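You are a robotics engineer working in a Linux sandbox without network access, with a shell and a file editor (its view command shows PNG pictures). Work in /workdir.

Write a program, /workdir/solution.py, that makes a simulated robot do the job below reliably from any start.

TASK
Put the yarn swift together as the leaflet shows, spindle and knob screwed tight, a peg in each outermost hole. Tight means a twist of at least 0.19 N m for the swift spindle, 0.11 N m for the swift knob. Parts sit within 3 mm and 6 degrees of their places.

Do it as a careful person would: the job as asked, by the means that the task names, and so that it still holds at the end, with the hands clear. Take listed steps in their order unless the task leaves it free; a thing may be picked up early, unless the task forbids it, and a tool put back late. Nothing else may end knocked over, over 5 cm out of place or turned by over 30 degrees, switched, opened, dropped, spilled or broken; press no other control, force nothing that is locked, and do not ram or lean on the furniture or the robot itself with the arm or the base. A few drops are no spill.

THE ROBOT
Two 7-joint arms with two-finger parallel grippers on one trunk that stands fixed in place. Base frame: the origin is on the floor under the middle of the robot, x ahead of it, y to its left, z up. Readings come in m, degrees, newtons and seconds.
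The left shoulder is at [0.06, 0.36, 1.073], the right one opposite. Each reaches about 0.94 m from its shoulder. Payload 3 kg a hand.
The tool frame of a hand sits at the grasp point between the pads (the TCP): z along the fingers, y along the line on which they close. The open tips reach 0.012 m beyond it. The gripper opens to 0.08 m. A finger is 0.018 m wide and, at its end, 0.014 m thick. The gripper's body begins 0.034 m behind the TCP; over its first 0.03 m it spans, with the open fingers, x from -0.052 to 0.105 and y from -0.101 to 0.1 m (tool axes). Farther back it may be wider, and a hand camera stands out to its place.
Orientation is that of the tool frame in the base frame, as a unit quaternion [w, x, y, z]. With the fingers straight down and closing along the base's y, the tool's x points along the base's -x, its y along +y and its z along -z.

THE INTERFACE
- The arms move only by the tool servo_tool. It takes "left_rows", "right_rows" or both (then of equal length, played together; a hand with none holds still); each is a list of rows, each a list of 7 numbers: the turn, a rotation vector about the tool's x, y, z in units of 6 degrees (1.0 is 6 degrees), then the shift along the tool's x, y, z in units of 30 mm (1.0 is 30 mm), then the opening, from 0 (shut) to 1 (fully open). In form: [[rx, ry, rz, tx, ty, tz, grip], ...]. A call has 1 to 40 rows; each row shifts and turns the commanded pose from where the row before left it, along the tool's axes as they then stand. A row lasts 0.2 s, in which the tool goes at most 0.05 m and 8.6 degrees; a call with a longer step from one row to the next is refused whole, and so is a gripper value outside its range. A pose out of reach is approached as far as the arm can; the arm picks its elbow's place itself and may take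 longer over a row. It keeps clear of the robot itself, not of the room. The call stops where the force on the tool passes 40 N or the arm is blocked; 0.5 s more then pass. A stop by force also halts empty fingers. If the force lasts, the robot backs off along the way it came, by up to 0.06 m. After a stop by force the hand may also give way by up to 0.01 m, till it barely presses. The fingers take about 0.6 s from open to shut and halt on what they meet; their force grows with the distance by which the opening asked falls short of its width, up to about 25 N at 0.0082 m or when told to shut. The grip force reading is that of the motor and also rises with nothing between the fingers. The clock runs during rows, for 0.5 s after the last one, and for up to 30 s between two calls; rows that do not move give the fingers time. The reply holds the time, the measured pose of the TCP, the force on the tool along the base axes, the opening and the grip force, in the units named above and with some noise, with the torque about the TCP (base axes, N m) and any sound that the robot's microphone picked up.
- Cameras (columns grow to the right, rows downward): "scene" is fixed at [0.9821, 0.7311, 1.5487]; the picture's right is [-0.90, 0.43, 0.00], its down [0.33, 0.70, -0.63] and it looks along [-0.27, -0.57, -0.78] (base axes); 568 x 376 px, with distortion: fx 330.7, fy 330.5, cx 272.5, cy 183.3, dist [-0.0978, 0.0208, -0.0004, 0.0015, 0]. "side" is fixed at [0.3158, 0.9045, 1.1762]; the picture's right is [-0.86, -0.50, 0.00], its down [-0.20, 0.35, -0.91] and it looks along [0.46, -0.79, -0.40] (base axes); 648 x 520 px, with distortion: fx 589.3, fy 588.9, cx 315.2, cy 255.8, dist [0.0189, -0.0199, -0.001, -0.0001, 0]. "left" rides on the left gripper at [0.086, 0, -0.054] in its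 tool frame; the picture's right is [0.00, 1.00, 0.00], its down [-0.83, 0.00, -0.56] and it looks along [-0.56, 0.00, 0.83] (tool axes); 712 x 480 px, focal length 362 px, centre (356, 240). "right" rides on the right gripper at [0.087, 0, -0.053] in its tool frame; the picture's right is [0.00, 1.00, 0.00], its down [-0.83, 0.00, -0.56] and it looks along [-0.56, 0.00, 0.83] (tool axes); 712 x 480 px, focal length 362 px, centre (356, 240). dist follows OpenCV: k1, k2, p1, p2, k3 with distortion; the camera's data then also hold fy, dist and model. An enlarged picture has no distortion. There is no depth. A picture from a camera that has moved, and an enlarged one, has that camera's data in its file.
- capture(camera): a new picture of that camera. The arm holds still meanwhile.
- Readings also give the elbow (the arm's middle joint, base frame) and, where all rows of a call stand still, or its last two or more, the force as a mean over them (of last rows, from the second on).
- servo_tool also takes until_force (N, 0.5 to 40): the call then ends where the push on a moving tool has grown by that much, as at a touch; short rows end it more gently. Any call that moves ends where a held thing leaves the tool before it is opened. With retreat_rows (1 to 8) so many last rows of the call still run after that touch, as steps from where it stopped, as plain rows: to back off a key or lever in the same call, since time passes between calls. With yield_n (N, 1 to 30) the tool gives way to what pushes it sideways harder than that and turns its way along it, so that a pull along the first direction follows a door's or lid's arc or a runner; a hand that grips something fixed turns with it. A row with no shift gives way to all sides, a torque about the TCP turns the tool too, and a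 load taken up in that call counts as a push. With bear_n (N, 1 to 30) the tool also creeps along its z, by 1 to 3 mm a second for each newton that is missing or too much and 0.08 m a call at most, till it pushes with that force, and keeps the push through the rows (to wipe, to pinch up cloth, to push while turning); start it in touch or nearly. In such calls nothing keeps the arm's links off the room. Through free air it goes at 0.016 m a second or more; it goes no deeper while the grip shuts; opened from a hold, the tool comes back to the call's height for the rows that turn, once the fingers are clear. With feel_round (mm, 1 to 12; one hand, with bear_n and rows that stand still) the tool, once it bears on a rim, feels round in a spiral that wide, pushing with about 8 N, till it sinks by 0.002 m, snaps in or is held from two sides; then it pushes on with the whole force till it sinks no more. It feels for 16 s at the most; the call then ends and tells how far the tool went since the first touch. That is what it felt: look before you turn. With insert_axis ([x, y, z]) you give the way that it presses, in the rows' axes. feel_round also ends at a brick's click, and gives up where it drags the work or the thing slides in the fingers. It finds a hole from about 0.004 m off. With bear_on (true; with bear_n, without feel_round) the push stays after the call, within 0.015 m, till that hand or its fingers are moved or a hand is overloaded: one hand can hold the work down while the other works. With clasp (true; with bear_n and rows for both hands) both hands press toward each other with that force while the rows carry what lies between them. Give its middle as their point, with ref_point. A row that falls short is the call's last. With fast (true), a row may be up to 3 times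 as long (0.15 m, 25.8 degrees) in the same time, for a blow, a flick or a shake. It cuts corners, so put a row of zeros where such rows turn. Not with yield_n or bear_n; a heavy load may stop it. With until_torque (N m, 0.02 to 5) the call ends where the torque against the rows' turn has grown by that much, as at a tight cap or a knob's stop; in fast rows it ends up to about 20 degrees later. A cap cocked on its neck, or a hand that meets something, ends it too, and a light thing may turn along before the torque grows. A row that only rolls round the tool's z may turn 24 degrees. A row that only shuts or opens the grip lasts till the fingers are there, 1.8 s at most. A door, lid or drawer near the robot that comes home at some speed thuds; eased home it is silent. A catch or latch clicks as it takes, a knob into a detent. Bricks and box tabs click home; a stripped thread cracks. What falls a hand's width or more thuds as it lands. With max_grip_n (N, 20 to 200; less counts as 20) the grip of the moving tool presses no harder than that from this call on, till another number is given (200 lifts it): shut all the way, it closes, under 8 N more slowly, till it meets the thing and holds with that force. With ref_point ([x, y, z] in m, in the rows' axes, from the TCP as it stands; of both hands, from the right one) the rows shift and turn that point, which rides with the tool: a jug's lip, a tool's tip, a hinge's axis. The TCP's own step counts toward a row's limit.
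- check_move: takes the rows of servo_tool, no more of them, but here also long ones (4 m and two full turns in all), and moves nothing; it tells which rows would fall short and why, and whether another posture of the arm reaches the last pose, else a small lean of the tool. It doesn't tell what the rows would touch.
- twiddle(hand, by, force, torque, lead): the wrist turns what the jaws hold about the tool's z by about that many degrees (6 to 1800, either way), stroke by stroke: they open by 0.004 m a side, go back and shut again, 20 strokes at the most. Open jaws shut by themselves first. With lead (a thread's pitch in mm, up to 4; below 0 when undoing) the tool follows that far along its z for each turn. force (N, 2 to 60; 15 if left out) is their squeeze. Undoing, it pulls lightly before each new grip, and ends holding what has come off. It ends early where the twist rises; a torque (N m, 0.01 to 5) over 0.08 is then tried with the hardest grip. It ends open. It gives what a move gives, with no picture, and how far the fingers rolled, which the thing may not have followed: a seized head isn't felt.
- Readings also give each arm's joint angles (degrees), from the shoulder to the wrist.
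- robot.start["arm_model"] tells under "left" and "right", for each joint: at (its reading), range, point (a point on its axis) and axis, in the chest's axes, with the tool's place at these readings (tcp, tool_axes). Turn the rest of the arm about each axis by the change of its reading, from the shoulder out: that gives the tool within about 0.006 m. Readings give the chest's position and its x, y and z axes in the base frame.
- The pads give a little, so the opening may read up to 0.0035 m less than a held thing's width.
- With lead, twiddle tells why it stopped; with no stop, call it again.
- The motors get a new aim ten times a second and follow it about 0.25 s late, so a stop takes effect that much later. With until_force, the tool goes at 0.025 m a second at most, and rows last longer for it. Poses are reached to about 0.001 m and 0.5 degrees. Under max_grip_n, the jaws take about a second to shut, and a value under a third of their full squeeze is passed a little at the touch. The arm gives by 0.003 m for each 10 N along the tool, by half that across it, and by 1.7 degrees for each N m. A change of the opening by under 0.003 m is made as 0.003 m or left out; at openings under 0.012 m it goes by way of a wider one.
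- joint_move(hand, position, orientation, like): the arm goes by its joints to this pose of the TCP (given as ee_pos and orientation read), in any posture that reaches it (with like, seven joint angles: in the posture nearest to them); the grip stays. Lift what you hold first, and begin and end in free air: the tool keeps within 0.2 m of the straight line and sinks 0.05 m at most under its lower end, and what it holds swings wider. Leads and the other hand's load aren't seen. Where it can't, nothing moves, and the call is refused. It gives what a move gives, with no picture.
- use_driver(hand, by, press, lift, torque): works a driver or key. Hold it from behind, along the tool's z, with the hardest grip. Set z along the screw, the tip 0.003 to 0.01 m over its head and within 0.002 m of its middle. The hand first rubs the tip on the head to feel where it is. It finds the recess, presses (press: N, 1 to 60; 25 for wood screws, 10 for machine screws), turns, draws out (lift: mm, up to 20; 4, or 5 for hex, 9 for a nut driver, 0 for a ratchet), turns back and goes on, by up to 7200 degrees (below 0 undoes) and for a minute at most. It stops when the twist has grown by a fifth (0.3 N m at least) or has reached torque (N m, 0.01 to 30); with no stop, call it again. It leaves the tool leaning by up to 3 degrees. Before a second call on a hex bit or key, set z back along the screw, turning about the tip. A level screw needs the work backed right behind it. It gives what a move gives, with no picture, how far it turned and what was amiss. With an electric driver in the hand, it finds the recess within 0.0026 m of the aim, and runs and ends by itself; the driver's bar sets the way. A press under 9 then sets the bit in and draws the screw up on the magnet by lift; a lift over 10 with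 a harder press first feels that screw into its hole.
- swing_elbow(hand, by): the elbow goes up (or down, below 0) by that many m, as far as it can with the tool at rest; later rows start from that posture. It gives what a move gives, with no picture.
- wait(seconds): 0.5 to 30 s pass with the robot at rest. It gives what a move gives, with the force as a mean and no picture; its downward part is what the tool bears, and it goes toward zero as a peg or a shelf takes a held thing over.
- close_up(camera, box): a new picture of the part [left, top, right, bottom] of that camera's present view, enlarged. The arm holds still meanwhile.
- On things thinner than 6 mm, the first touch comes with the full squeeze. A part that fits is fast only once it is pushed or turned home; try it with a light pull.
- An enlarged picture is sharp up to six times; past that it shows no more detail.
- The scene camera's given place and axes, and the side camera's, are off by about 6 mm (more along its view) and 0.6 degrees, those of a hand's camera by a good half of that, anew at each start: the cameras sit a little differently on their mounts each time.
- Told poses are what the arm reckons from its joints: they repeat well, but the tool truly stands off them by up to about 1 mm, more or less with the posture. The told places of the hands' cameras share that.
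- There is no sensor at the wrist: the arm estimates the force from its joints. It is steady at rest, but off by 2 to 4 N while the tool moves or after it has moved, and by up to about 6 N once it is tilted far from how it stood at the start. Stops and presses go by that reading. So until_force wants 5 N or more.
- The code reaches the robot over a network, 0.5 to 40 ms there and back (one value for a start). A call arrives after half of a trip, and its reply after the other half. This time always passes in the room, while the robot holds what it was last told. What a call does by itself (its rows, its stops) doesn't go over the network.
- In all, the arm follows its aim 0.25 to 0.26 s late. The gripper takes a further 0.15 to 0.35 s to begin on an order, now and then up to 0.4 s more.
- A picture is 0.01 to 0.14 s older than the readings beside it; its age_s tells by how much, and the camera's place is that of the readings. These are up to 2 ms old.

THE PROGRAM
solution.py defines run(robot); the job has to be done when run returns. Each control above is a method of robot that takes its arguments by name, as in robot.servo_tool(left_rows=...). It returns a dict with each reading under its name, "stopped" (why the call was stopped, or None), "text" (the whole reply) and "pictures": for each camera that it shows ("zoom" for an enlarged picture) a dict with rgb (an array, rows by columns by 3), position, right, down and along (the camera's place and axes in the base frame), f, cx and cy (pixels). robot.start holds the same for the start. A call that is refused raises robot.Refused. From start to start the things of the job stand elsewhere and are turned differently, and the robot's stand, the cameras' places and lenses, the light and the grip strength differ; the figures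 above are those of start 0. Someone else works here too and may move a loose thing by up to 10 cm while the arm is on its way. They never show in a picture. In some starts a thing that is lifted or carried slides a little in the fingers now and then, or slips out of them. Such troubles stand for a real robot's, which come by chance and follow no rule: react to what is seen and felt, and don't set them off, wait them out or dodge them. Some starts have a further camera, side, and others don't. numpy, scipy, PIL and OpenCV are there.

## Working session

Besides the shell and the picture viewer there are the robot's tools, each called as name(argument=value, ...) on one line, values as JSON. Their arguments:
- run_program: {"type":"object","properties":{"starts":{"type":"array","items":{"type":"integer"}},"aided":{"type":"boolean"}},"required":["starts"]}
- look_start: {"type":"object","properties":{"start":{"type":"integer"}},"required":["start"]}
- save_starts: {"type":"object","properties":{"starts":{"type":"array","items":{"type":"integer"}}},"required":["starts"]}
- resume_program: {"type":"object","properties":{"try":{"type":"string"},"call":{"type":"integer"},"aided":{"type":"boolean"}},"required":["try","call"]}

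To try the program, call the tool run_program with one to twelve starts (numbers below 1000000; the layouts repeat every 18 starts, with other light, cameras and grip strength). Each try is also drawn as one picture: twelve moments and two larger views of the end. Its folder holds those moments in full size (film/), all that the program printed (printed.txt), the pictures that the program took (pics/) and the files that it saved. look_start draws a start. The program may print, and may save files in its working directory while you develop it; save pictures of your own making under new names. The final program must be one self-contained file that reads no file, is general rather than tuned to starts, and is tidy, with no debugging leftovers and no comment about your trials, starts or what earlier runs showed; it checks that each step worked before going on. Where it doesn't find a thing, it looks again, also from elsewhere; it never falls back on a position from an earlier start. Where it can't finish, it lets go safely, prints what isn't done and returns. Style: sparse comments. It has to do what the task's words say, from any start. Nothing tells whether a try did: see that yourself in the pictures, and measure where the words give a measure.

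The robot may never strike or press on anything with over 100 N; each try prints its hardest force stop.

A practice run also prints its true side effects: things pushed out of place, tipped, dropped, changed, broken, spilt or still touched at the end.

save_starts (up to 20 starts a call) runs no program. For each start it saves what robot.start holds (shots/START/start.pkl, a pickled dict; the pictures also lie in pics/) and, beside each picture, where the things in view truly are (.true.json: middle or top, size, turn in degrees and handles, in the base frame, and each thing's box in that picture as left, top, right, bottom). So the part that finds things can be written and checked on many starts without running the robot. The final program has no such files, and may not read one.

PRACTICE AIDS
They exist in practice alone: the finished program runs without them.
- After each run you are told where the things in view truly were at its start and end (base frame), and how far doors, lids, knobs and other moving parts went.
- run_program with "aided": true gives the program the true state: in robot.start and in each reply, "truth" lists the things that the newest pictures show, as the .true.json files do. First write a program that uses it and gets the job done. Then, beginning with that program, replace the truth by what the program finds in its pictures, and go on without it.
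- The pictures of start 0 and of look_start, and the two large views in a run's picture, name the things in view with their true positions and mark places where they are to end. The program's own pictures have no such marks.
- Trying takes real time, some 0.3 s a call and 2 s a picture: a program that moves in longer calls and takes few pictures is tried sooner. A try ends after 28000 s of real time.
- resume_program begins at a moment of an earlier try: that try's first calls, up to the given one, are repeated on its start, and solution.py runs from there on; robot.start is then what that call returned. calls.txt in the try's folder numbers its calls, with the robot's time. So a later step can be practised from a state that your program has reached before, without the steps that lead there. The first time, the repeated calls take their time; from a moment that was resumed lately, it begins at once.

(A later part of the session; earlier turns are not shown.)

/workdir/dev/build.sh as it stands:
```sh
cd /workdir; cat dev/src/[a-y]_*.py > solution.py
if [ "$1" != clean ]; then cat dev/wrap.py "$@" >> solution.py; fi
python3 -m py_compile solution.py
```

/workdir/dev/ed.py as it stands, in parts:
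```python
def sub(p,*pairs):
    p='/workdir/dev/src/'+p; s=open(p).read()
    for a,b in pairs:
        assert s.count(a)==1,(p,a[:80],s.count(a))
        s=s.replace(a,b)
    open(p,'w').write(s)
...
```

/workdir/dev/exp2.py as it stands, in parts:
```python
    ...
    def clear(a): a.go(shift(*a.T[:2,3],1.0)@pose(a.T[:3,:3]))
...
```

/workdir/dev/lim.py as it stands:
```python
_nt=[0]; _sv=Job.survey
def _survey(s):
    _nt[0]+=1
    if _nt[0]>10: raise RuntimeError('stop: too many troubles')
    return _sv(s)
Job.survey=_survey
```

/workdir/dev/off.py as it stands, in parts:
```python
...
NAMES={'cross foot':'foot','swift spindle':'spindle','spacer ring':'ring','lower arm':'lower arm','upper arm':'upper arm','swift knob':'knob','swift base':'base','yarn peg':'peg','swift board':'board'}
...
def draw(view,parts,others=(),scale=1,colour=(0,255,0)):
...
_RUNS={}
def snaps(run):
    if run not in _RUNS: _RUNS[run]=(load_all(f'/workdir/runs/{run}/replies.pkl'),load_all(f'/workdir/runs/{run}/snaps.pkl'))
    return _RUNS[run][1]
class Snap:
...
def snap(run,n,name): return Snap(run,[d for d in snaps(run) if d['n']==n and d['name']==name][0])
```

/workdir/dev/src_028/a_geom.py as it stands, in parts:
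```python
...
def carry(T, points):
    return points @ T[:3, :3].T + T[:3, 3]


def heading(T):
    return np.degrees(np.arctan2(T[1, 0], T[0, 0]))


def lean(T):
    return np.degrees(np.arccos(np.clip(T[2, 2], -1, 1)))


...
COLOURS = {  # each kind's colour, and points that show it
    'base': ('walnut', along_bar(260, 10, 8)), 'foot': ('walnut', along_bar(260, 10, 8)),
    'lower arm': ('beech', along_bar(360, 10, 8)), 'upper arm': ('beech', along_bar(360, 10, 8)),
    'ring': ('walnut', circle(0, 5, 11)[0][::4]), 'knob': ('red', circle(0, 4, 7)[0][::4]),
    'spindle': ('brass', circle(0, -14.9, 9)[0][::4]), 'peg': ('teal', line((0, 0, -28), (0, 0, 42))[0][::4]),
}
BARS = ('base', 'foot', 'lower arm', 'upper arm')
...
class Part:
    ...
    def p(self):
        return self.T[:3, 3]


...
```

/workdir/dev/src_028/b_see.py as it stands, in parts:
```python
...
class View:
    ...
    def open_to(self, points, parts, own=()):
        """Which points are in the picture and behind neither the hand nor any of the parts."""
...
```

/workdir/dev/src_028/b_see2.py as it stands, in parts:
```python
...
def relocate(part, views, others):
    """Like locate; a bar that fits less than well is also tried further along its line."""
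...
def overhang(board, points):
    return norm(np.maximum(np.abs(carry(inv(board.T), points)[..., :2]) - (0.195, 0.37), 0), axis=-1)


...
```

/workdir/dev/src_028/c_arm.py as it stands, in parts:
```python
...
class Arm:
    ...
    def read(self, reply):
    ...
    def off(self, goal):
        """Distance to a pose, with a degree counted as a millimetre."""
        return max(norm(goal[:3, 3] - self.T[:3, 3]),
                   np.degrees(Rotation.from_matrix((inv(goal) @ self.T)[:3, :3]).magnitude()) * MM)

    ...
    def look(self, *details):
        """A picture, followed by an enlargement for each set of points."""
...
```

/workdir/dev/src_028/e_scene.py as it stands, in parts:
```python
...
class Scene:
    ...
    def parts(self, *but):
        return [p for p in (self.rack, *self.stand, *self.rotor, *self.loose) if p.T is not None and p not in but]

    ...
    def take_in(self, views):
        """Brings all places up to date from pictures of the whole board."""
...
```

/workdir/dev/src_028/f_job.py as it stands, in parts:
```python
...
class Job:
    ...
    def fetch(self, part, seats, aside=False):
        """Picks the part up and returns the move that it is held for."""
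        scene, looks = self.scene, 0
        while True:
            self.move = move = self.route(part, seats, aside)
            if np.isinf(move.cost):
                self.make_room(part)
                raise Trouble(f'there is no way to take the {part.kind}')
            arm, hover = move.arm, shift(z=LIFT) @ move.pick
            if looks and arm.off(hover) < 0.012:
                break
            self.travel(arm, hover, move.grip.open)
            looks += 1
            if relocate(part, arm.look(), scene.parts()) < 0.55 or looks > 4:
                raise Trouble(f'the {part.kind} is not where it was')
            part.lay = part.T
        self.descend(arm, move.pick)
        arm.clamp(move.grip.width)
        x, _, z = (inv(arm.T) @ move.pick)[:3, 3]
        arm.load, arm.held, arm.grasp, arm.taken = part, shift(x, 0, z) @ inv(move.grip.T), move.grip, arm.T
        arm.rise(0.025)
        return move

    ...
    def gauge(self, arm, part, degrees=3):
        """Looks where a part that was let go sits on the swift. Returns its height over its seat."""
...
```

```bash
cd /workdir; cat dev/ed.py; python3 - <<'E'
exec(open('/workdir/dev/ed.py').read())
sub('f_job.py',("""            looks += 1
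            if relocate(part, arm.look(), scene.parts()) < 0.55 or looks > 4:
""","""            views, looks = arm.look(), looks + 1
            core = carry(part.T, COLOURS[part.kind][1])
            hidden = part.kind not in BARS and views[0].open_to(core, scene.parts(part)).mean() < 0.5
            if looks > 4 or not hidden and relocate(part, views, scene.parts()) < 0.55:
"""))
E
cat > dev/t38.py <<'E'
exec(open('/workdir/dev/off.py').read())
for run in sys.argv[1:]:
    o=[]
    for d in snaps(run):
        if d['name']=='locate':
            s=Snap(run,d); p=s.part
            if p is None or p.kind in BARS: continue
            o.append(f"{d['n']}{p.kind[:4]}:{s.views[0].open_to(carry(p.T,COLOURS[p.kind][1]),s.scene.parts(p)).mean():.2f}")
    print(run,*o); _RUNS.clear()
E
python3 dev/t38.py 028_start{19,21,22,7,11,27} 027_start{0,7,16,2,12,11}
```

```text
def sub(p,*pairs):
    p='/workdir/dev/src/'+p; s=open(p).read()
    for a,b in pairs:
        assert s.count(a)==1,(p,a[:80],s.count(a))
        s=s.replace(a,b)
    open(p,'w').write(s)
def between(p,a,b=None):
    s=open('/workdir/dev/src/'+p).read(); i=s.index(a); return s[i:s.index(b,i)] if b else s[i:]
028_start19 22ring:1.00 63spin:1.00 233ring:1.00 263knob:1.00 356knob:1.00 514peg:1.00 544peg:1.00 586peg:1.00 629peg:1.00
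028_start21 22ring:1.00 90spin:1.00 259ring:1.00 365knob:1.00 505peg:1.00 533peg:1.00 576peg:1.00 619peg:1.00
028_start22 47spin:1.00 208ring:1.00 296knob:0.00 319knob:0.00 342knob:0.00 365knob:0.00 388knob:0.00 412knob:0.00 434knob:1.00 450knob:1.00 591peg:1.00 621peg:1.00 663peg:1.00 706peg:1.00
028_start7 67spin:1.00 232ring:1.00 341knob:1.00 357knob:1.00 497peg:1.00 526peg:1.00 570peg:1.00 613peg:1.00
028_start11 78spin:1.00 106spin:1.00 264ring:1.00 398knob:1.00 538peg:1.00 566peg:1.00 610peg:1.00 652peg:1.00 712peg:1.00
028_start27 49spin:1.00 66spin:1.00 271ring:1.00 356knob:1.00 571peg:1.00 601peg:1.00 645peg:1.00 688peg:1.00
027_start0 47spin:1.00 291ring:1.00 344knob:1.00 445knob:1.00 651peg:1.00 699peg:1.00 741peg:1.00 783peg:1.00
027_start7 84spin:1.00 277ring:1.00 383knob:0.00 406knob:0.00 429knob:0.00 452knob:0.00
027_start16 22ring:1.00 62spin:1.00 257ring:1.00 342knob:1.00 695peg:1.00 723peg:1.00 769peg:1.00 813peg:1.00
027_start2 23ring:1.00 70spin:1.00 302ring:1.00 391knob:1.00 723peg:1.00 751peg:1.00 813peg:1.00 876peg:1.00
027_start12 80spin:1.00 425ring:1.00 513knob:1.00 767peg:1.00 796peg:1.00 841peg:1.00 887peg:1.00
027_start11 49spin:1.00 65spin:1.00 222ring:1.00 332knob:1.00 347knob:1.00 647peg:1.00 676peg:1.00 729peg:1.00 771peg:1.00
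```

```bash
cd /workdir; sh dev/build.sh dev/lim.py
```

```text
(no output)
```

run_program(starts=[23,24,26,28,31,32,33,35], aided=true)

```text
start 23: the program ran to its end; ended at 914 s after 616 calls; force stops 0; side effects: none; picture: runs/029_start23/film.png
truly, at the start (base frame, m): cross foot middle [0.755, -0.077, 0.74], turned 0.0 degrees; spacer ring middle [0.641, 0.153, 0.739], turned -96.0 degrees; lower arm middle [0.755, 0.418, 0.738], turned 0.0 degrees; upper arm middle [0.755, 0.493, 0.738], turned 0.0 degrees; yarn peg middle [0.695, -0.162, 0.774], turned -90.0 degrees; yarn peg middle [0.755, -0.162, 0.774], turned -90.0 degrees; yarn peg middle [0.815, -0.162, 0.774], turned -90.0 degrees; yarn peg middle [0.875, -0.162, 0.774], turned -90.0 degrees; swift spindle middle [0.586, -0.084, 0.74], turned 16.0 degrees; swift knob middle [0.579, -0.176, 0.74], turned 66.0 degrees; swift base middle [0.755, 0.168, 0.74], turned -90.0 degrees; swift board middle [0.755, 0.168, 0.73], turned -90.0 degrees
truly, at the end (base frame, m): cross foot middle [0.758, 0.168, 0.74], turned -28.0 degrees; spacer ring middle [0.758, 0.167, 0.775], turned 52.0 degrees; lower arm middle [0.757, 0.168, 0.794], turned -119.0 degrees; upper arm middle [0.757, 0.168, 0.794], turned 149.0 degrees; yarn peg middle [0.835, 0.307, 0.835], turned 78.0 degrees; yarn peg middle [0.895, 0.086, 0.836], turned 140.0 degrees; yarn peg middle [0.679, 0.027, 0.835], turned 41.0 degrees; yarn peg middle [0.619, 0.249, 0.834], turned -52.0 degrees; swift spindle middle [0.758, 0.168, 0.773], turned -3.0 degrees; swift knob middle [0.758, 0.168, 0.815], turned 128.0 degrees
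calls 616 pics 147 sim 913.9 real 2041 cpu 97

start 24: the program ran to its end; ended at 989 s after 678 calls; force stops 0; side effects: none; picture: runs/029_start24/film.png
truly, at the start (base frame, m): cross foot middle [0.755, -0.077, 0.74], turned 0.0 degrees; spacer ring middle [0.555, 0.329, 0.738], turned 63.0 degrees; lower arm middle [0.755, 0.418, 0.738], turned 0.0 degrees; upper arm middle [0.755, 0.493, 0.738], turned 0.0 degrees; yarn peg middle [0.695, -0.162, 0.774], turned -90.0 degrees; yarn peg middle [0.755, -0.162, 0.774], turned -90.0 degrees; yarn peg middle [0.815, -0.162, 0.774], turned -90.0 degrees; yarn peg middle [0.875, -0.162, 0.774], turned -90.0 degrees; swift spindle middle [0.771, -0.008, 0.74], turned -120.0 degrees; swift knob middle [0.581, -0.075, 0.74], turned -103.0 degrees; swift base middle [0.755, 0.168, 0.74], turned -90.0 degrees; swift board middle [0.755, 0.168, 0.73], turned -90.0 degrees
truly, at the end (base frame, m): cross foot middle [0.755, 0.172, 0.74], turned -13.0 degrees; spacer ring middle [0.755, 0.172, 0.775], turned -94.0 degrees; lower arm middle [0.756, 0.172, 0.794], turned -104.0 degrees; upper arm middle [0.756, 0.173, 0.794], turned 167.0 degrees; yarn peg middle [0.795, 0.327, 0.835], turned 91.0 degrees; yarn peg middle [0.912, 0.136, 0.834], turned 152.0 degrees; yarn peg middle [0.716, 0.017, 0.835], turned 59.0 degrees; yarn peg middle [0.6, 0.209, 0.836], turned -34.0 degrees; swift spindle middle [0.755, 0.172, 0.773], turned 32.0 degrees; swift knob middle [0.755, 0.172, 0.815], turned -59.0 degrees
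Trying again: the fingers did not close on the part.
calls 678 pics 162 sim 988.6 real 2328 cpu 112

start 26: the program ran to its end; ended at 1075 s after 732 calls; force stops 0; side effects: none; picture: runs/029_start26/film.png
truly, at the start (base frame, m): cross foot middle [0.669, -0.066, 0.74], turned -5.0 degrees; spacer ring middle [0.652, 0.166, 0.739], turned 125.0 degrees; lower arm middle [0.755, 0.418, 0.738], turned 0.0 degrees; upper arm middle [0.809, 0.504, 0.738], turned 175.0 degrees; yarn peg middle [0.695, -0.162, 0.774], turned -90.0 degrees; yarn peg middle [0.755, -0.162, 0.774], turned -90.0 degrees; yarn peg middle [0.815, -0.162, 0.774], turned -90.0 degrees; yarn peg middle [0.875, -0.162, 0.774], turned -90.0 degrees; swift spindle middle [0.695, 0.008, 0.74], turned -157.0 degrees; swift knob middle [0.635, -0.002, 0.74], turned -90.0 degrees; swift base middle [0.755, 0.168, 0.74], turned -90.0 degrees; swift board middle [0.755, 0.168, 0.73], turned -90.0 degrees
truly, at the end (base frame, m): cross foot middle [0.776, 0.177, 0.74], turned -46.0 degrees; spacer ring middle [0.776, 0.177, 0.775], turned -80.0 degrees; lower arm middle [0.776, 0.177, 0.794], turned -137.0 degrees; upper arm middle [0.776, 0.177, 0.794], turned -45.0 degrees; yarn peg middle [0.893, 0.292, 0.835], turned 56.0 degrees; yarn peg middle [0.66, 0.066, 0.835], turned 89.0 degrees; yarn peg middle [0.889, 0.062, 0.834], turned -29.0 degrees; yarn peg middle [0.664, 0.291, 0.836], turned 155.0 degrees; swift spindle middle [0.776, 0.177, 0.773], turned -19.0 degrees; swift knob middle [0.776, 0.177, 0.815], turned -33.0 degrees
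calls 732 pics 171 sim 1075.4 real 2576 cpu 109

start 28: the program ran to its end; ended at 944 s after 648 calls; force stops 0; side effects: none; picture: runs/029_start28/film.png
truly, at the start (base frame, m): cross foot middle [0.708, -0.07, 0.74], turned -3.0 degrees; spacer ring middle [0.675, 0.141, 0.739], turned -137.0 degrees; lower arm middle [0.786, 0.406, 0.738], turned 178.0 degrees; upper arm middle [0.755, 0.493, 0.738], turned 0.0 degrees; yarn peg middle [0.695, -0.162, 0.774], turned -90.0 degrees; yarn peg middle [0.755, -0.162, 0.774], turned -90.0 degrees; yarn peg middle [0.815, -0.162, 0.774], turned -90.0 degrees; yarn peg middle [0.875, -0.162, 0.774], turned -90.0 degrees; swift spindle middle [0.565, -0.173, 0.737], turned -176.0 degrees; swift knob middle [0.586, 0.021, 0.74], turned -73.0 degrees; swift base middle [0.755, 0.168, 0.74], turned -90.0 degrees; swift board middle [0.755, 0.168, 0.73], turned -90.0 degrees
truly, at the end (base frame, m): cross foot middle [0.753, 0.164, 0.74], turned -23.0 degrees; spacer ring middle [0.754, 0.164, 0.775], turned 28.0 degrees; lower arm middle [0.753, 0.164, 0.794], turned 64.0 degrees; upper arm middle [0.753, 0.164, 0.794], turned 155.0 degrees; yarn peg middle [0.823, 0.308, 0.835], turned 80.0 degrees; yarn peg middle [0.899, 0.098, 0.836], turned 143.0 degrees; yarn peg middle [0.684, 0.02, 0.835], turned 44.0 degrees; yarn peg middle [0.608, 0.23, 0.834], turned -44.0 degrees; swift spindle middle [0.753, 0.164, 0.773], turned 20.0 degrees; swift knob middle [0.753, 0.164, 0.815], turned 18.0 degrees
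truly, parts that move: shipping carton back bottom flap turns from 90 (shut) to 0 (open) degrees: 0 at the start, 0 to 0 on the way, 0 at the end; shipping carton right bottom flap turns from 90 (shut) to 0 (open) degrees: -0 at the start, -0 to -0 on the way, -0 at the end; shipping carton back wall turns from 90 (shut) to 0 (open) degrees: 178 at the start, 178 to 178 on the way, 178 at the end; shipping carton right wall turns from 90 (shut) to 0 (open) degrees: 2 at the start, 2 to 2 on the way, 2 at the end
calls 648 pics 154 sim 944.3 real 2266 cpu 99

start 31: the program ran to its end; ended at 1049 s after 728 calls; force stops 0; side effects: none; picture: runs/029_start31/film.png
truly, at the start (base frame, m): cross foot middle [0.755, -0.077, 0.74], turned 0.0 degrees; spacer ring middle [0.625, 0.221, 0.739], turned 105.0 degrees; lower arm middle [0.709, 0.399, 0.738], turned -179.0 degrees; upper arm middle [0.755, 0.493, 0.738], turned 0.0 degrees; yarn peg middle [0.695, -0.162, 0.774], turned -90.0 degrees; yarn peg middle [0.755, -0.162, 0.774], turned -90.0 degrees; yarn peg middle [0.815, -0.162, 0.774], turned -90.0 degrees; yarn peg middle [0.875, -0.162, 0.774], turned -90.0 degrees; swift spindle middle [0.572, -0.035, 0.739], turned 165.0 degrees; swift knob middle [0.683, 0.006, 0.74], turned 171.0 degrees; swift base middle [0.755, 0.168, 0.74], turned -90.0 degrees; swift board middle [0.755, 0.168, 0.73], turned -90.0 degrees
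truly, at the end (base frame, m): cross foot middle [0.758, 0.183, 0.74], turned -15.0 degrees; spacer ring middle [0.759, 0.183, 0.775], turned -119.0 degrees; lower arm middle [0.758, 0.183, 0.794], turned 72.0 degrees; upper arm middle [0.758, 0.183, 0.794], turned 164.0 degrees; yarn peg middle [0.807, 0.336, 0.835], turned 87.0 degrees; yarn peg middle [0.911, 0.138, 0.836], turned 146.0 degrees; yarn peg middle [0.709, 0.031, 0.835], turned 57.0 degrees; yarn peg middle [0.604, 0.229, 0.834], turned -36.0 degrees; swift spindle middle [0.758, 0.183, 0.773], turned 12.0 degrees; swift knob middle [0.758, 0.183, 0.815], turned 52.0 degrees
truly, parts that move: shipping carton back bottom flap turns from 90 (shut) to 0 (open) degrees: 0 at the start, 0 to 0 on the way, 0 at the end; shipping carton right bottom flap turns from 90 (shut) to 0 (open) degrees: -0 at the start, -0 to -0 on the way, -0 at the end
Trying again: the ring is not where it was.
calls 728 pics 172 sim 1048.7 real 2384 cpu 126

start 32: the program ran to its end; ended at 982 s after 673 calls; force stops 0; side effects: none; picture: runs/029_start32/film.png
truly, at the start (base frame, m): cross foot middle [0.755, -0.077, 0.74], turned 0.0 degrees; spacer ring middle [0.57, 0.279, 0.739], turned -18.0 degrees; lower arm middle [0.725, 0.414, 0.738], turned 9.0 degrees; upper arm middle [0.755, 0.493, 0.738], turned 0.0 degrees; yarn peg middle [0.695, -0.162, 0.774], turned -90.0 degrees; yarn peg middle [0.755, -0.162, 0.774], turned -90.0 degrees; yarn peg middle [0.815, -0.162, 0.774], turned -90.0 degrees; yarn peg middle [0.875, -0.162, 0.774], turned -90.0 degrees; swift spindle middle [0.713, -0.022, 0.74], turned -131.0 degrees; swift knob middle [0.613, -0.007, 0.74], turned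 14.0 degrees; swift base middle [0.755, 0.168, 0.74], turned -90.0 degrees; swift board middle [0.755, 0.168, 0.73], turned -90.0 degrees
truly, at the end (base frame, m): cross foot middle [0.746, 0.169, 0.74], turned -7.0 degrees; spacer ring middle [0.746, 0.169, 0.775], turned 149.0 degrees; lower arm middle [0.746, 0.169, 0.794], turned -100.0 degrees; upper arm middle [0.746, 0.169, 0.794], turned 170.0 degrees; yarn peg middle [0.775, 0.326, 0.835], turned 86.0 degrees; yarn peg middle [0.904, 0.142, 0.834], turned 155.0 degrees; yarn peg middle [0.717, 0.011, 0.835], turned 60.0 degrees; yarn peg middle [0.588, 0.195, 0.836], turned -31.0 degrees; swift spindle middle [0.746, 0.169, 0.773], turned 19.0 degrees; swift knob middle [0.746, 0.169, 0.815], turned 59.0 degrees
truly, parts that move: shipping carton back bottom flap turns from 90 (shut) to 0 (open) degrees: 0 at the start, 0 to 0 on the way, 0 at the end; shipping carton right bottom flap turns from 90 (shut) to 0 (open) degrees: -0 at the start, -0 to -0 on the way, -0 at the end
calls 673 pics 163 sim 982.0 real 2349 cpu 103

start 33: the program ran to its end; ended at 1055 s after 725 calls; force stops 0; side effects: none; picture: runs/029_start33/film.png
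truly, at the start (base frame, m): cross foot middle [0.755, -0.027, 0.74], turned 0.0 degrees; spacer ring middle [0.63, 0.357, 0.739], turned 149.0 degrees; lower arm middle [0.755, 0.468, 0.738], turned 0.0 degrees; upper arm middle [0.746, 0.535, 0.738], turned 0.0 degrees; yarn peg middle [0.695, -0.112, 0.774], turned -90.0 degrees; yarn peg middle [0.755, -0.112, 0.774], turned -90.0 degrees; yarn peg middle [0.815, -0.112, 0.774], turned -90.0 degrees; yarn peg middle [0.875, -0.112, 0.774], turned -90.0 degrees; swift spindle middle [0.637, -0.07, 0.74], turned -175.0 degrees; swift knob middle [0.574, 0.069, 0.74], turned -164.0 degrees; swift base middle [0.755, 0.218, 0.74], turned -90.0 degrees; swift board middle [0.755, 0.218, 0.73], turned -90.0 degrees
truly, at the end (base frame, m): cross foot middle [0.76, 0.22, 0.74], turned -14.0 degrees; spacer ring middle [0.761, 0.221, 0.775], turned -52.0 degrees; lower arm middle [0.761, 0.22, 0.794], turned -106.0 degrees; upper arm middle [0.761, 0.22, 0.794], turned 165.0 degrees; yarn peg middle [0.806, 0.374, 0.835], turned 90.0 degrees; yarn peg middle [0.916, 0.178, 0.834], turned 147.0 degrees; yarn peg middle [0.716, 0.066, 0.835], turned 54.0 degrees; yarn peg middle [0.607, 0.262, 0.836], turned -51.0 degrees; swift spindle middle [0.761, 0.22, 0.773], turned 72.0 degrees; swift knob middle [0.761, 0.22, 0.815], turned -123.0 degrees
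Trying again: the spindle slipped out of the fingers.
calls 725 pics 169 sim 1054.7 real 2352 cpu 109

start 35: the program ran to its end; ended at 1000 s after 674 calls; force stops 0; side effects: none; picture: runs/029_start35/film.png
truly, at the start (base frame, m): cross foot middle [0.742, -0.083, 0.74], turned -10.0 degrees; spacer ring middle [0.642, 0.22, 0.739], turned -62.0 degrees; lower arm middle [0.755, 0.418, 0.738], turned 0.0 degrees; upper arm middle [0.755, 0.493, 0.738], turned 0.0 degrees; yarn peg middle [0.695, -0.162, 0.774], turned -90.0 degrees; yarn peg middle [0.755, -0.162, 0.774], turned -90.0 degrees; yarn peg middle [0.815, -0.162, 0.774], turned -90.0 degrees; yarn peg middle [0.875, -0.162, 0.774], turned -90.0 degrees; swift spindle middle [0.578, -0.106, 0.74], turned -108.0 degrees; swift knob middle [0.591, 0.005, 0.74], turned -107.0 degrees; swift base middle [0.755, 0.168, 0.74], turned -90.0 degrees; swift board middle [0.755, 0.168, 0.73], turned -90.0 degrees
truly, at the end (base frame, m): cross foot middle [0.761, 0.174, 0.74], turned -24.0 degrees; spacer ring middle [0.761, 0.174, 0.775], turned 96.0 degrees; lower arm middle [0.761, 0.173, 0.794], turned -115.0 degrees; upper arm middle [0.761, 0.173, 0.794], turned 153.0 degrees; yarn peg middle [0.83, 0.318, 0.835], turned 81.0 degrees; yarn peg middle [0.904, 0.101, 0.835], turned 148.0 degrees; yarn peg middle [0.692, 0.029, 0.835], turned 46.0 degrees; yarn peg middle [0.618, 0.246, 0.835], turned -47.0 degrees; swift spindle middle [0.761, 0.174, 0.773], turned 21.0 degrees; swift knob middle [0.761, 0.174, 0.815], turned -45.0 degrees
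Trying again: the foot slipped out of the fingers.
Trying again: the upper arm slipped out of the fingers.
calls 674 pics 159 sim 999.7 real 2237 cpu 99
```

```bash
cd /workdir; cat > dev/strokes.sh <<'E'
for r in "$@"; do echo "== $r"; grep "^>> screw\|^>> tighten\|^== twist_on\|^== gauge.*\(spindle\|knob\)\|^>> step\|^== refit base" /workdir/runs/$r/trace.txt | sed -E 's/ +/ /g; s/\[ /[/g' | awk '/^>> screw/{s=1; printf "\nSCREW: "} /^>> tighten/{printf "\nTIGHTEN: "} /^>> step/{s=0} /^== refit base/{match($0,/ h[-0-9.]+/); b=substr($0,RSTART+2,RLENGTH-2)} s&&/twist_on/{match($0,/-> \([^)]*\)/); printf "%s ", substr($0,RSTART+3,RLENGTH-3)} s&&/gauge/{match($0,/ h[-0-9.]+/); h=substr($0,RSTART+2,RLENGTH-2); match($0,/-> [-0-9.e]+/); printf "[%.1f f%.0f b%.0f] ", substr($0,RSTART+3,RLENGTH-3)*1000,(h-b+720)%30,b}'; echo; done
E
sh dev/strokes.sh 029_start26 029_start23 029_start35 029_start28 029_start24 | sed -E 's/(\(25[45][.0-9]* [-.0-9]*\) \[[1-9][^]]*\] )+/... /g'; grep -n "^!!" runs/029_start24/trace.txt
```

```text
== 029_start26

SCREW: ... (11.1 0.21) [3.9 f10 b91] ... (20.2 0.23) [3.0 f5 b91] ... (69.48 0.13) [2.2 f12 b91] ... (255 -0.12) [0.9 f13 b91] (255 0.04) [0.1 f29 b90] (199.2 0.04) [-0.3 f3 b90] (19.91 0.03) [-0.3 f1 b90] 
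TIGHTEN: [0.1 f1 b90] (44.51 0.03) [0.2 f17 b89] [0.2 f17 b89] (44.59 0) [0.1 f16 b80] [0.1 f16 b80] (44.27 0.39) [0.1 f14 b78] 
SCREW: ... (155.4 0.19) [2.1 f10 b78] ... (254.8 -0.06) [0.8 f10 b77] (241.1 -0.13) [0.0 f2 b56] (19.31 0.35) [-0.1 f28 b44] 
== 029_start23

SCREW: ... (255.4 0.03) [0.7 f7 b90] (255.4 -0.1) [0.2 f22 b89] (254.8 0.13) [-0.0 f27 b89] (19.73 0.06) [-0.2 f27 b89] 
TIGHTEN: [0.2 f27 b89] (44.14 0.22) [0.2 f13 b78] [-0.2 f13 b78] (43.9 0) [0.1 f12 b78] 
SCREW: ... (254.9 -0.06) [0.3 f23 b78] (121.5 -0.05) [-0.0 f24 b78] (19.15 0.42) [0.1 f22 b61] 
== 029_start35

SCREW: ... (175.5 0.16) [1.3 f2 b89] (20.22 -0.1) [1.2 f13 b89] (255 0.09) [0.4 f28 b88] (255 0.08) [-0.3 f14 b88] (83.84 0.08) [-0.1 f26 b88] (19.78 0.02) [-0.1 f19 b88] 
TIGHTEN: [0.0 f19 b88] (44.63 0.17) [0.1 f6 b87] [-0.1 f6 b88] (44.62 0.41) [0.1 f5 b80] 
SCREW: ... (196.1 0.23) [2.0 f28 b80] ... (254.9 0.07) [0.6 f28 b79] (180.5 -0.04) [0.1 f30 b77] (19.51 0.41) [0.1 f25 b64] 
== 029_start28

SCREW: ... (147 0.18) [3.6 f13 b90] ... (255 -0.05) [0.7 f15 b90] (255 -0.03) [-0.1 f0 b90] (255.2 -0.15) [-0.3 f16 b76] (65.38 -0.02) [-0.2 f16 b76] (20.21 0.03) [-0.3 f15 b76] 
TIGHTEN: [0.1 f16 b76] (44.54 -0.06) [0.1 f4 b75] [-0.1 f4 b75] (44.28 -0.13) [0.1 f3 b67] 
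SCREW: ... (107.1 0.09) [2.9 f15 b67] ... (255.1 0.01) [0.6 f1 b66] (254.6 0.07) [-0.0 f16 b66] (15.99 0.04) [-0.0 f1 b66] (19.62 0.27) [0.0 f27 b66] 
== 029_start24

SCREW: ... (27 0.32) [3.1 f29 b90] ... (255.3 0.15) [0.1 f0 b89] (254.9 0.02) [-0.2 f23 b88] (19.64 0.03) [-0.3 f20 b88] 
TIGHTEN: [0.1 f20 b88] (44.49 -0.02) [-0.1 f5 b88] [-0.0 f5 b88] (44.95 0.07) [0.1 f4 b88] 
SCREW: ... (116.2 0.15) [5.0 f21 b88] ... (134.2 0.16) [3.9 f22 b88] ... (44 0.1) [1.6 f23 b88] (255 -0.13) [0.9 f8 b88] (255.4 0.03) [-0.7 f22 b88] (76.47 -0.11) [0.0 f6 b88] (19.34 0.29) [0.1 f28 b78] 
306:!! fetch: the fingers did not close on the part
307:!! step: the fingers did not close on the part
```

```bash
cd /workdir; sed -n 292,312p runs/029_start24/trace.txt | sed -E 's/ +/ /g' | cut -c1-220; grep -n "^>> fetch\|^== route\|^== locate" runs/029_start24/trace.txt | grep -i ring | sed -E 's/ +/ /g' | cut -c1-200; echo; grep -n -B12 "^!! fetch" runs/029_start31/trace.txt | sed -E 's/ +/ /g' | cut -c1-200;  grep -n "find.*ring" runs/029_start31/trace.txt | sed -E 's/ +/ /g' | cut -c1-200
```

```text
== gauge left spindle[757.1 171.6 772.9] h121.8 l0.1 err[-0.9 0.6 -0.1] 10 -> 7.793e-05 cpu0.7
>> step [207 t333.0] 
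== hindrance ring[507.6 259.9 737.4] h-4.9 l88.2 err[-47.4 -69.1 -0.6] -> cpu0.0
>> fetch [207 t333.0] ring[507.6 259.9 737.4] h-4.9 l88.2 err[-47.4 -69.1 -0.6] 
== route ring[507.6 259.9 737.4] h-4.9 l88.2 err[-47.4 -69.1 -0.6] False -> left c6.4 grip[-0.7 0. 6.7] t-45 roll1 seat=True cpu0.1
 208 servo_t L20 p[514.2,261.7,794.4] F[1.8,0.2,0.3] M[0.01,0.03,0.05] w48.2/0.0 q[26,38,-17,108,16,79,-2] t338.3 | 
 209 servo_t L1 p[514.1,261.6,794.4] F[1.8,-0.1,0.1] M[0.01,0.06,0.02] w48.2/0.1 q[26,38,-17,109,16,79,-2] t339.0 | 
 210 capture camera=left pic#46
== locate ring[506.5 255.6 737.3] h-3.6 l80.0 err[-48.5 -73.4 -0.7] 0.67
== route ring[506.5 255.6 737.3] h-3.6 l80.0 err[-48.5 -73.4 -0.7] False -> left c5.4 grip[-0.7 0. 6.7] t-45 roll-0 seat=True cpu0.1
 211 servo_t L2 p[513.4,255.5,769.2] F[1.0,-0.2,-0.3] M[0.09,0.1,-0.07] w48.2/0.0 q[29,37,-18,115,18,66,-3] t340.3 | 
 212 servo_t L6 p[513.3,255.2,747.2] F[0.2,1.2,0.9] M[0.06,0.02,0.06] w48.2/0.0 q[28,40,-17,114,19,64,-3] t342.0 until_force=8 | 
 213 servo_t L3 p[512.7,255.4,739.4] F[0.9,2.0,-0.1] M[0.03,0.05,0.08] w48.2/0.1 q[28,41,-17,114,20,63,-3] t343.1 until_force=8 | 
 214 servo_t L2 p[512.6,255.5,739.5] F[0.7,2.1,-0.1] M[0.0,0.05,0.09] w0.0/25.9 q[28,41,-17,114,19,64,-3] t344.7 | 
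!! fetch: the fingers did not close on the part
!! step: the fingers did not close on the part
>> let_go [214 t344.7] 
 215 servo_t L2 p[512.6,255.5,739.5] F[0.6,2.1,-0.1] M[0.03,0.04,0.07] w12.0/0.0 q[28,41,-17,114,19,64,-3] t346.0 | 
 216 servo_t L4 p[512.7,256.2,794.3] F[0.6,0.3,-0.5] M[0.11,-0.03,0.02] w12.0/0.1 q[29,34,-18,116,17,68,-1] t347.3 | 
>> survey [216 t347.3] 
 217 servo_t L10 p[548.8,371.3,1060.4] F[-1.9,1.0,-0.7] M[-0.1,-0.27,-0.04] w80.0/0.0 q[26,-10,-26,131,-5,59,3] t350.4 | 
295:>> fetch [207 t333.0] ring[507.6 259.9 737.4] h-4.9 l88.2 err[-47.4 -69.1 -0.6] 
296:== route ring[507.6 259.9 737.4] h-4.9 l88.2 err[-47.4 -69.1 -0.6] False -> left c6.4 grip[-0.7 0. 6.7] t-45 roll1 seat=True cpu0.1
300:== locate ring[506.5 255.6 737.3] h-3.6 l80.0 err[-48.5 -73.4 -0.7] 0.67
301:== route ring[506.5 255.6 737.3] h-3.6 l80.0 err[-48.5 -73.4 -0.7] False -> left c5.4 grip[-0.7 0. 6.7] t-45 roll-0 seat=True cpu0.1
345:>> fetch [233 t371.1] ring[553.9 329.1 739.5] h-179.9 l29.1 err[-1.1 0.1 1.5] 
346:== route ring[553.9 329.1 739.5] h-179.9 l29.1 err[-1.1 0.1 1.5] False -> left c4.8 grip[-0.4 0. 6.9] t-25 roll-180 seat=True cpu0.1
351:== locate ring[554.3 329.8 737.6] h179.8 l30.5 err[-0.7 0.8 -0.4] 0.89
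352:== route ring[554.3 329.8 737.6] h179.8 l30.5 err[-0.7 0.8 -0.4] False -> left c3.8 grip[-0.4 0. 6.9] t-25 roll-179 seat=True cpu0.1

307- 218 capture camera=left pic#48
308- 219 close_u camera=left box=[272,295,450,415] pic#49
309-== refit base[756.9 173.5 740.4] h77.9 l0.3 err[-0.1 1.5 0.4] spin0.0 5 10 -> 0.7971 cpu0.4
310-== gauge left spindle[756.8 173. 773.4] h-112.9 l0.4 err[-0.2 1. 0.4] 10 -> 0.0001049 cpu0.7
311->> step [219 t338.1] 
312-== hindrance ring[625.1 221.4 740.4] h0.0 l0.0 err[ 0.1 -12.6 1.4] -> cpu0.0
313->> fetch [219 t338.1] ring[625.1 221.4 740.4] h0.0 l0.0 err[ 0.1 -12.6 1.4] 
314-== route ring[625.1 221.4 740.4] h0.0 l0.0 err[ 0.1 -12.6 1.4] False -> left c4.5 grip[-0. 0. 7.] t0 roll-45 seat=True cpu0.2
315- 220 servo_t L21 p[625.8,221.8,802.6] F[0.4,0.5,0.4] M[-0.12,0.04,0.1] w48.2/0.2 q[29,32,-14,119,15,30,-41] t343.6 | 
316- 221 servo_t L1 p[625.9,221.5,801.6] F[0.4,-0.4,0.0] M[-0.06,0.01,0.11] w48.2/0.1 q[29,32,-14,119,15,30,-41] t344.3 | 
317- 222 capture camera=left pic#50
318-== locate ring[620.6 219.7 740.2] h0.0 l0.0 err[ -4.4 -14.3 1.2] 0.20
319:!! fetch: the ring is not where it was
34:== find base[755.2 167.9 740. ] h89.9 l0.0 spin0.0 ring[625.1 221.4 740.4] h0.0 l0.0 err[0.1 0.4 1.4] -> cpu0.7
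354:== find base[756.9 172.7 740. ] h77.8 l0.0 err[-0.1 0.7 -0. ] spin0.0 ring[624.7 234.6 740. ] h0.0 l0.0 err[-0.3 0.6 1. ] -> cpu0.9
```

```bash
cd /workdir; cat > dev/t39.py <<'E'
exec(open('/workdir/dev/off.py').read())
run,n,kind=sys.argv[1].split(':')
s=snap(run,int(n),'take_in'); sc=s.scene; sc.home=None
_fs=find_small
def find_small(k,*a):
    for score,T in _fs(k,*a):
        if k==kind: print('level',a[-1],'%.2f'%score,T[:3,3]*1000,'lean %.0f'%lean(T),'over %.3f'%overhang(sc.board,T[:3,3]))
        yield score,T
_fb=find_bar
def find_bar(k,*a):
    for score,T in _fb(k,*a):
        if k==kind: print('level',a[-1],'%.2f'%score,T[:3,3]*1000,'h %.0f lean %.0f'%(heading(T),lean(T)))
        yield score,T
for v in s.views: v.fix=np.eye(4)
sc.take_in(s.views)
print([ (t['name'],t['centre']) for t in s.d['truth'] if NAMES.get(t['name'])==kind])
ims=[draw(v,sc.parts()) for v in s.views]
cv2.imwrite('view/s.png',np.vstack([np.hstack(ims[:2]),np.hstack(ims[2:])]))
E
python3 dev/t39.py 029_start24:18:ring
```

```text
level 0 0.59 [551.707 328.319 739.128] lean 0 over 0.008
level 0 0.64 [553.613 327.974 741.103] lean 28 over 0.006
level 0 0.59 [553.11  329.425 741.278] lean 28 over 0.006
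level 0 0.57 [1000.819  257.294  730.191] lean 0 over 0.051
level 0 0.50 [985.094 265.622 733.419] lean 29 over 0.035
level 0 0.53 [988.193 263.088 733.473] lean 28 over 0.039
level 0 0.62 [994.219 266.527 738.03 ] lean 87 over 0.045
level 0 0.57 [500.584 263.898 730.334] lean 0 over 0.059
level 0 0.66 [507.563 259.94  737.445] lean 88 over 0.052
level 0 0.54 [499.813 259.69  733.527] lean 27 over 0.060
level 0.005 0.58 [551.078 328.278 737.796] lean 0 over 0.008
level 0.005 0.83 [554.044 328.14  737.213] lean 30 over 0.005
level 0.005 0.61 [553.274 329.353 739.988] lean 27 over 0.006
level 0.005 0.68 [995.526 262.855 737.047] lean 0 over 0.046
level 0.005 0.05 [988.09  266.647 732.718] lean 95 over 0.038
level 0.005 0.55 [988.971 262.536 728.909] lean 27 over 0.039
level 0.005 0.58 [500.389 264.329 731.11 ] lean 0 over 0.059
level 0.005 0.65 [507.714 252.139 734.735] lean 89 over 0.052
level 0.005 0.55 [505.476 252.67  730.932] lean 92 over 0.054
level 0.005 0.55 [500.407 252.462 728.541] lean 28 over 0.059
level 0.012 0.50 [550.183 327.851 744.655] lean 0 over 0.009
level 0.012 0.55 [554.027 329.71  741.37 ] lean 27 over 0.005
level 0.012 0.82 [554.096 328.186 738.111] lean 30 over 0.005
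level 0.012 0.62 [553.278 329.284 740.35 ] lean 28 over 0.006
level 0.012 0.68 [991.226 267.175 742.001] lean 0 over 0.042
level 0.012 0.52 [984.37  267.468 735.958] lean 28 over 0.035
level 0.012 0.50 [985.225 267.042 737.812] lean 29 over 0.036
level 0.012 0.17 [985.992 266.561 736.044] lean 96 over 0.036
level 0.012 0.39 [512.538 515.389 747.385] lean 0 over 0.047
level 0.012 0.44 [509.641 523.914 739.773] lean 34 over 0.050
level 0.012 0.47 [510.433 513.091 740.584] lean 30 over 0.049
level 0.012 0.54 [507.135 527.57  735.378] lean 89 over 0.052
level 0.022 0.49 [972.888 269.175 755.782] lean 0 over 0.023
level 0.022 0.60 [981.065 266.398 756.103] lean 88 over 0.031
level 0.022 0.52 [974.917 266.828 745.725] lean 26 over 0.025
level 0.022 0.55 [977.85  274.506 745.905] lean 30 over 0.028
level 0.022 0.29 [526.474 525.101 753.542] lean 0 over 0.033
level 0.022 0.40 [526.773 523.223 753.295] lean 88 over 0.033
level 0.022 0.41 [520.153 512.263 758.221] lean 91 over 0.039
level 0.022 0.42 [520.167 508.854 758.037] lean 83 over 0.039
level 0.022 0.41 [561.559 338.434 754.504] lean 0 over 0.000
level 0.022 0.37 [566.049 343.186 757.287] lean 29 over 0.000
level 0.022 0.32 [570.196 345.115 760.695] lean 27 over 0.000
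level 0.022 0.41 [564.645 344.081 762.346] lean 91 over 0.000
level 0.036 0.06 [ 675.609 -163.483  768.786] lean 0 over 0.000
level 0.036 0.07 [ 675.122 -166.381  768.859] lean 25 over 0.000
level 0.036 0.00 [ 671.646 -176.814  777.22 ] lean 31 over 0.000
level 0.036 0.06 [ 674.383 -166.063  769.546] lean 90 over 0.000
level 0.036 0.39 [946.517 265.561 771.019] lean 0 over 0.000
level 0.036 0.50 [958.521 271.367 772.577] lean 26 over 0.009
level 0.036 0.50 [959.578 270.281 770.94 ] lean 28 over 0.010
level 0.036 0.51 [962.703 268.585 770.8  ] lean 93 over 0.013
level 0.036 0.33 [534.261 474.695 765.725] lean 0 over 0.025
level 0.036 0.36 [524.559 473.285 764.047] lean 30 over 0.035
level 0.036 0.36 [534.378 471.595 767.974] lean 23 over 0.025
level 0.036 0.49 [526.477 471.997 765.72 ] lean 88 over 0.033
level 0.054 0.40 [ 658.035 -116.99   788.549] lean 0 over 0.000
level 0.054 0.09 [ 669.058 -138.142  783.061] lean 28 over 0.000
level 0.054 0.34 [ 676.168 -131.752  796.905] lean 91 over 0.000
level 0.054 0.40 [ 674.822 -131.741  795.977] lean 91 over 0.000
level 0.054 0.42 [ 586.322 -257.135  781.96 ] lean 0 over 0.054
level 0.054 0.49 [ 584.494 -255.625  781.913] lean 28 over 0.053
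level 0.054 0.59 [ 596.148 -252.966  786.096] lean 97 over 0.050
level 0.054 0.46 [ 597.929 -254.584  777.554] lean 26 over 0.052
level 0.054 0.31 [546.68  478.698 786.054] lean 0 over 0.013
level 0.054 0.41 [538.946 478.766 788.021] lean 87 over 0.020
level 0.054 0.38 [549.296 476.278 779.761] lean 25 over 0.010
level 0.054 0.41 [533.667 473.083 780.555] lean 89 over 0.026
level 0.054 0.49 [546.517 326.237 785.936] lean 0 over 0.013
level 0.054 0.57 [548.792 331.446 781.875] lean 29 over 0.011
level 0.054 0.56 [546.225 332.195 786.072] lean 27 over 0.013
level 0.072 0.40 [557.844 471.973 805.79 ] lean 0 over 0.001
level 0.072 0.47 [556.938 486.382 813.712] lean 82 over 0.002
level 0.072 0.35 [565.394 483.67  806.619] lean 30 over 0.000
level 0.072 0.41 [557.249 475.622 805.506] lean 28 over 0.002
level 0.072 0.34 [ 557.602 -135.957  809.276] lean 0 over 0.003
level 0.072 0.42 [ 553.788 -130.477  812.932] lean 89 over 0.006
level 0.072 0.31 [ 557.071 -148.975  806.663] lean 25 over 0.003
level 0.072 0.37 [ 558.658 -127.88   808.797] lean 28 over 0.001
level 0.072 0.38 [595.147 386.653 813.12 ] lean 0 over 0.000
level 0.072 0.29 [592.758 369.859 810.301] lean 89 over 0.000
level 0.072 0.43 [594.053 374.152 812.965] lean 90 over 0.000
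level 0.072 0.36 [595.108 380.647 809.185] lean 87 over 0.000
level 0.072 0.45 [546.37  326.439 813.063] lean 0 over 0.013
level 0.072 0.50 [547.989 322.961 804.073] lean 33 over 0.012
level 0.072 0.53 [545.013 322.683 802.912] lean 31 over 0.015
level 0.072 0.51 [546.022 323.263 803.008] lean 32 over 0.014
[('spacer ring', [0.555, 0.329, 0.738])]
```

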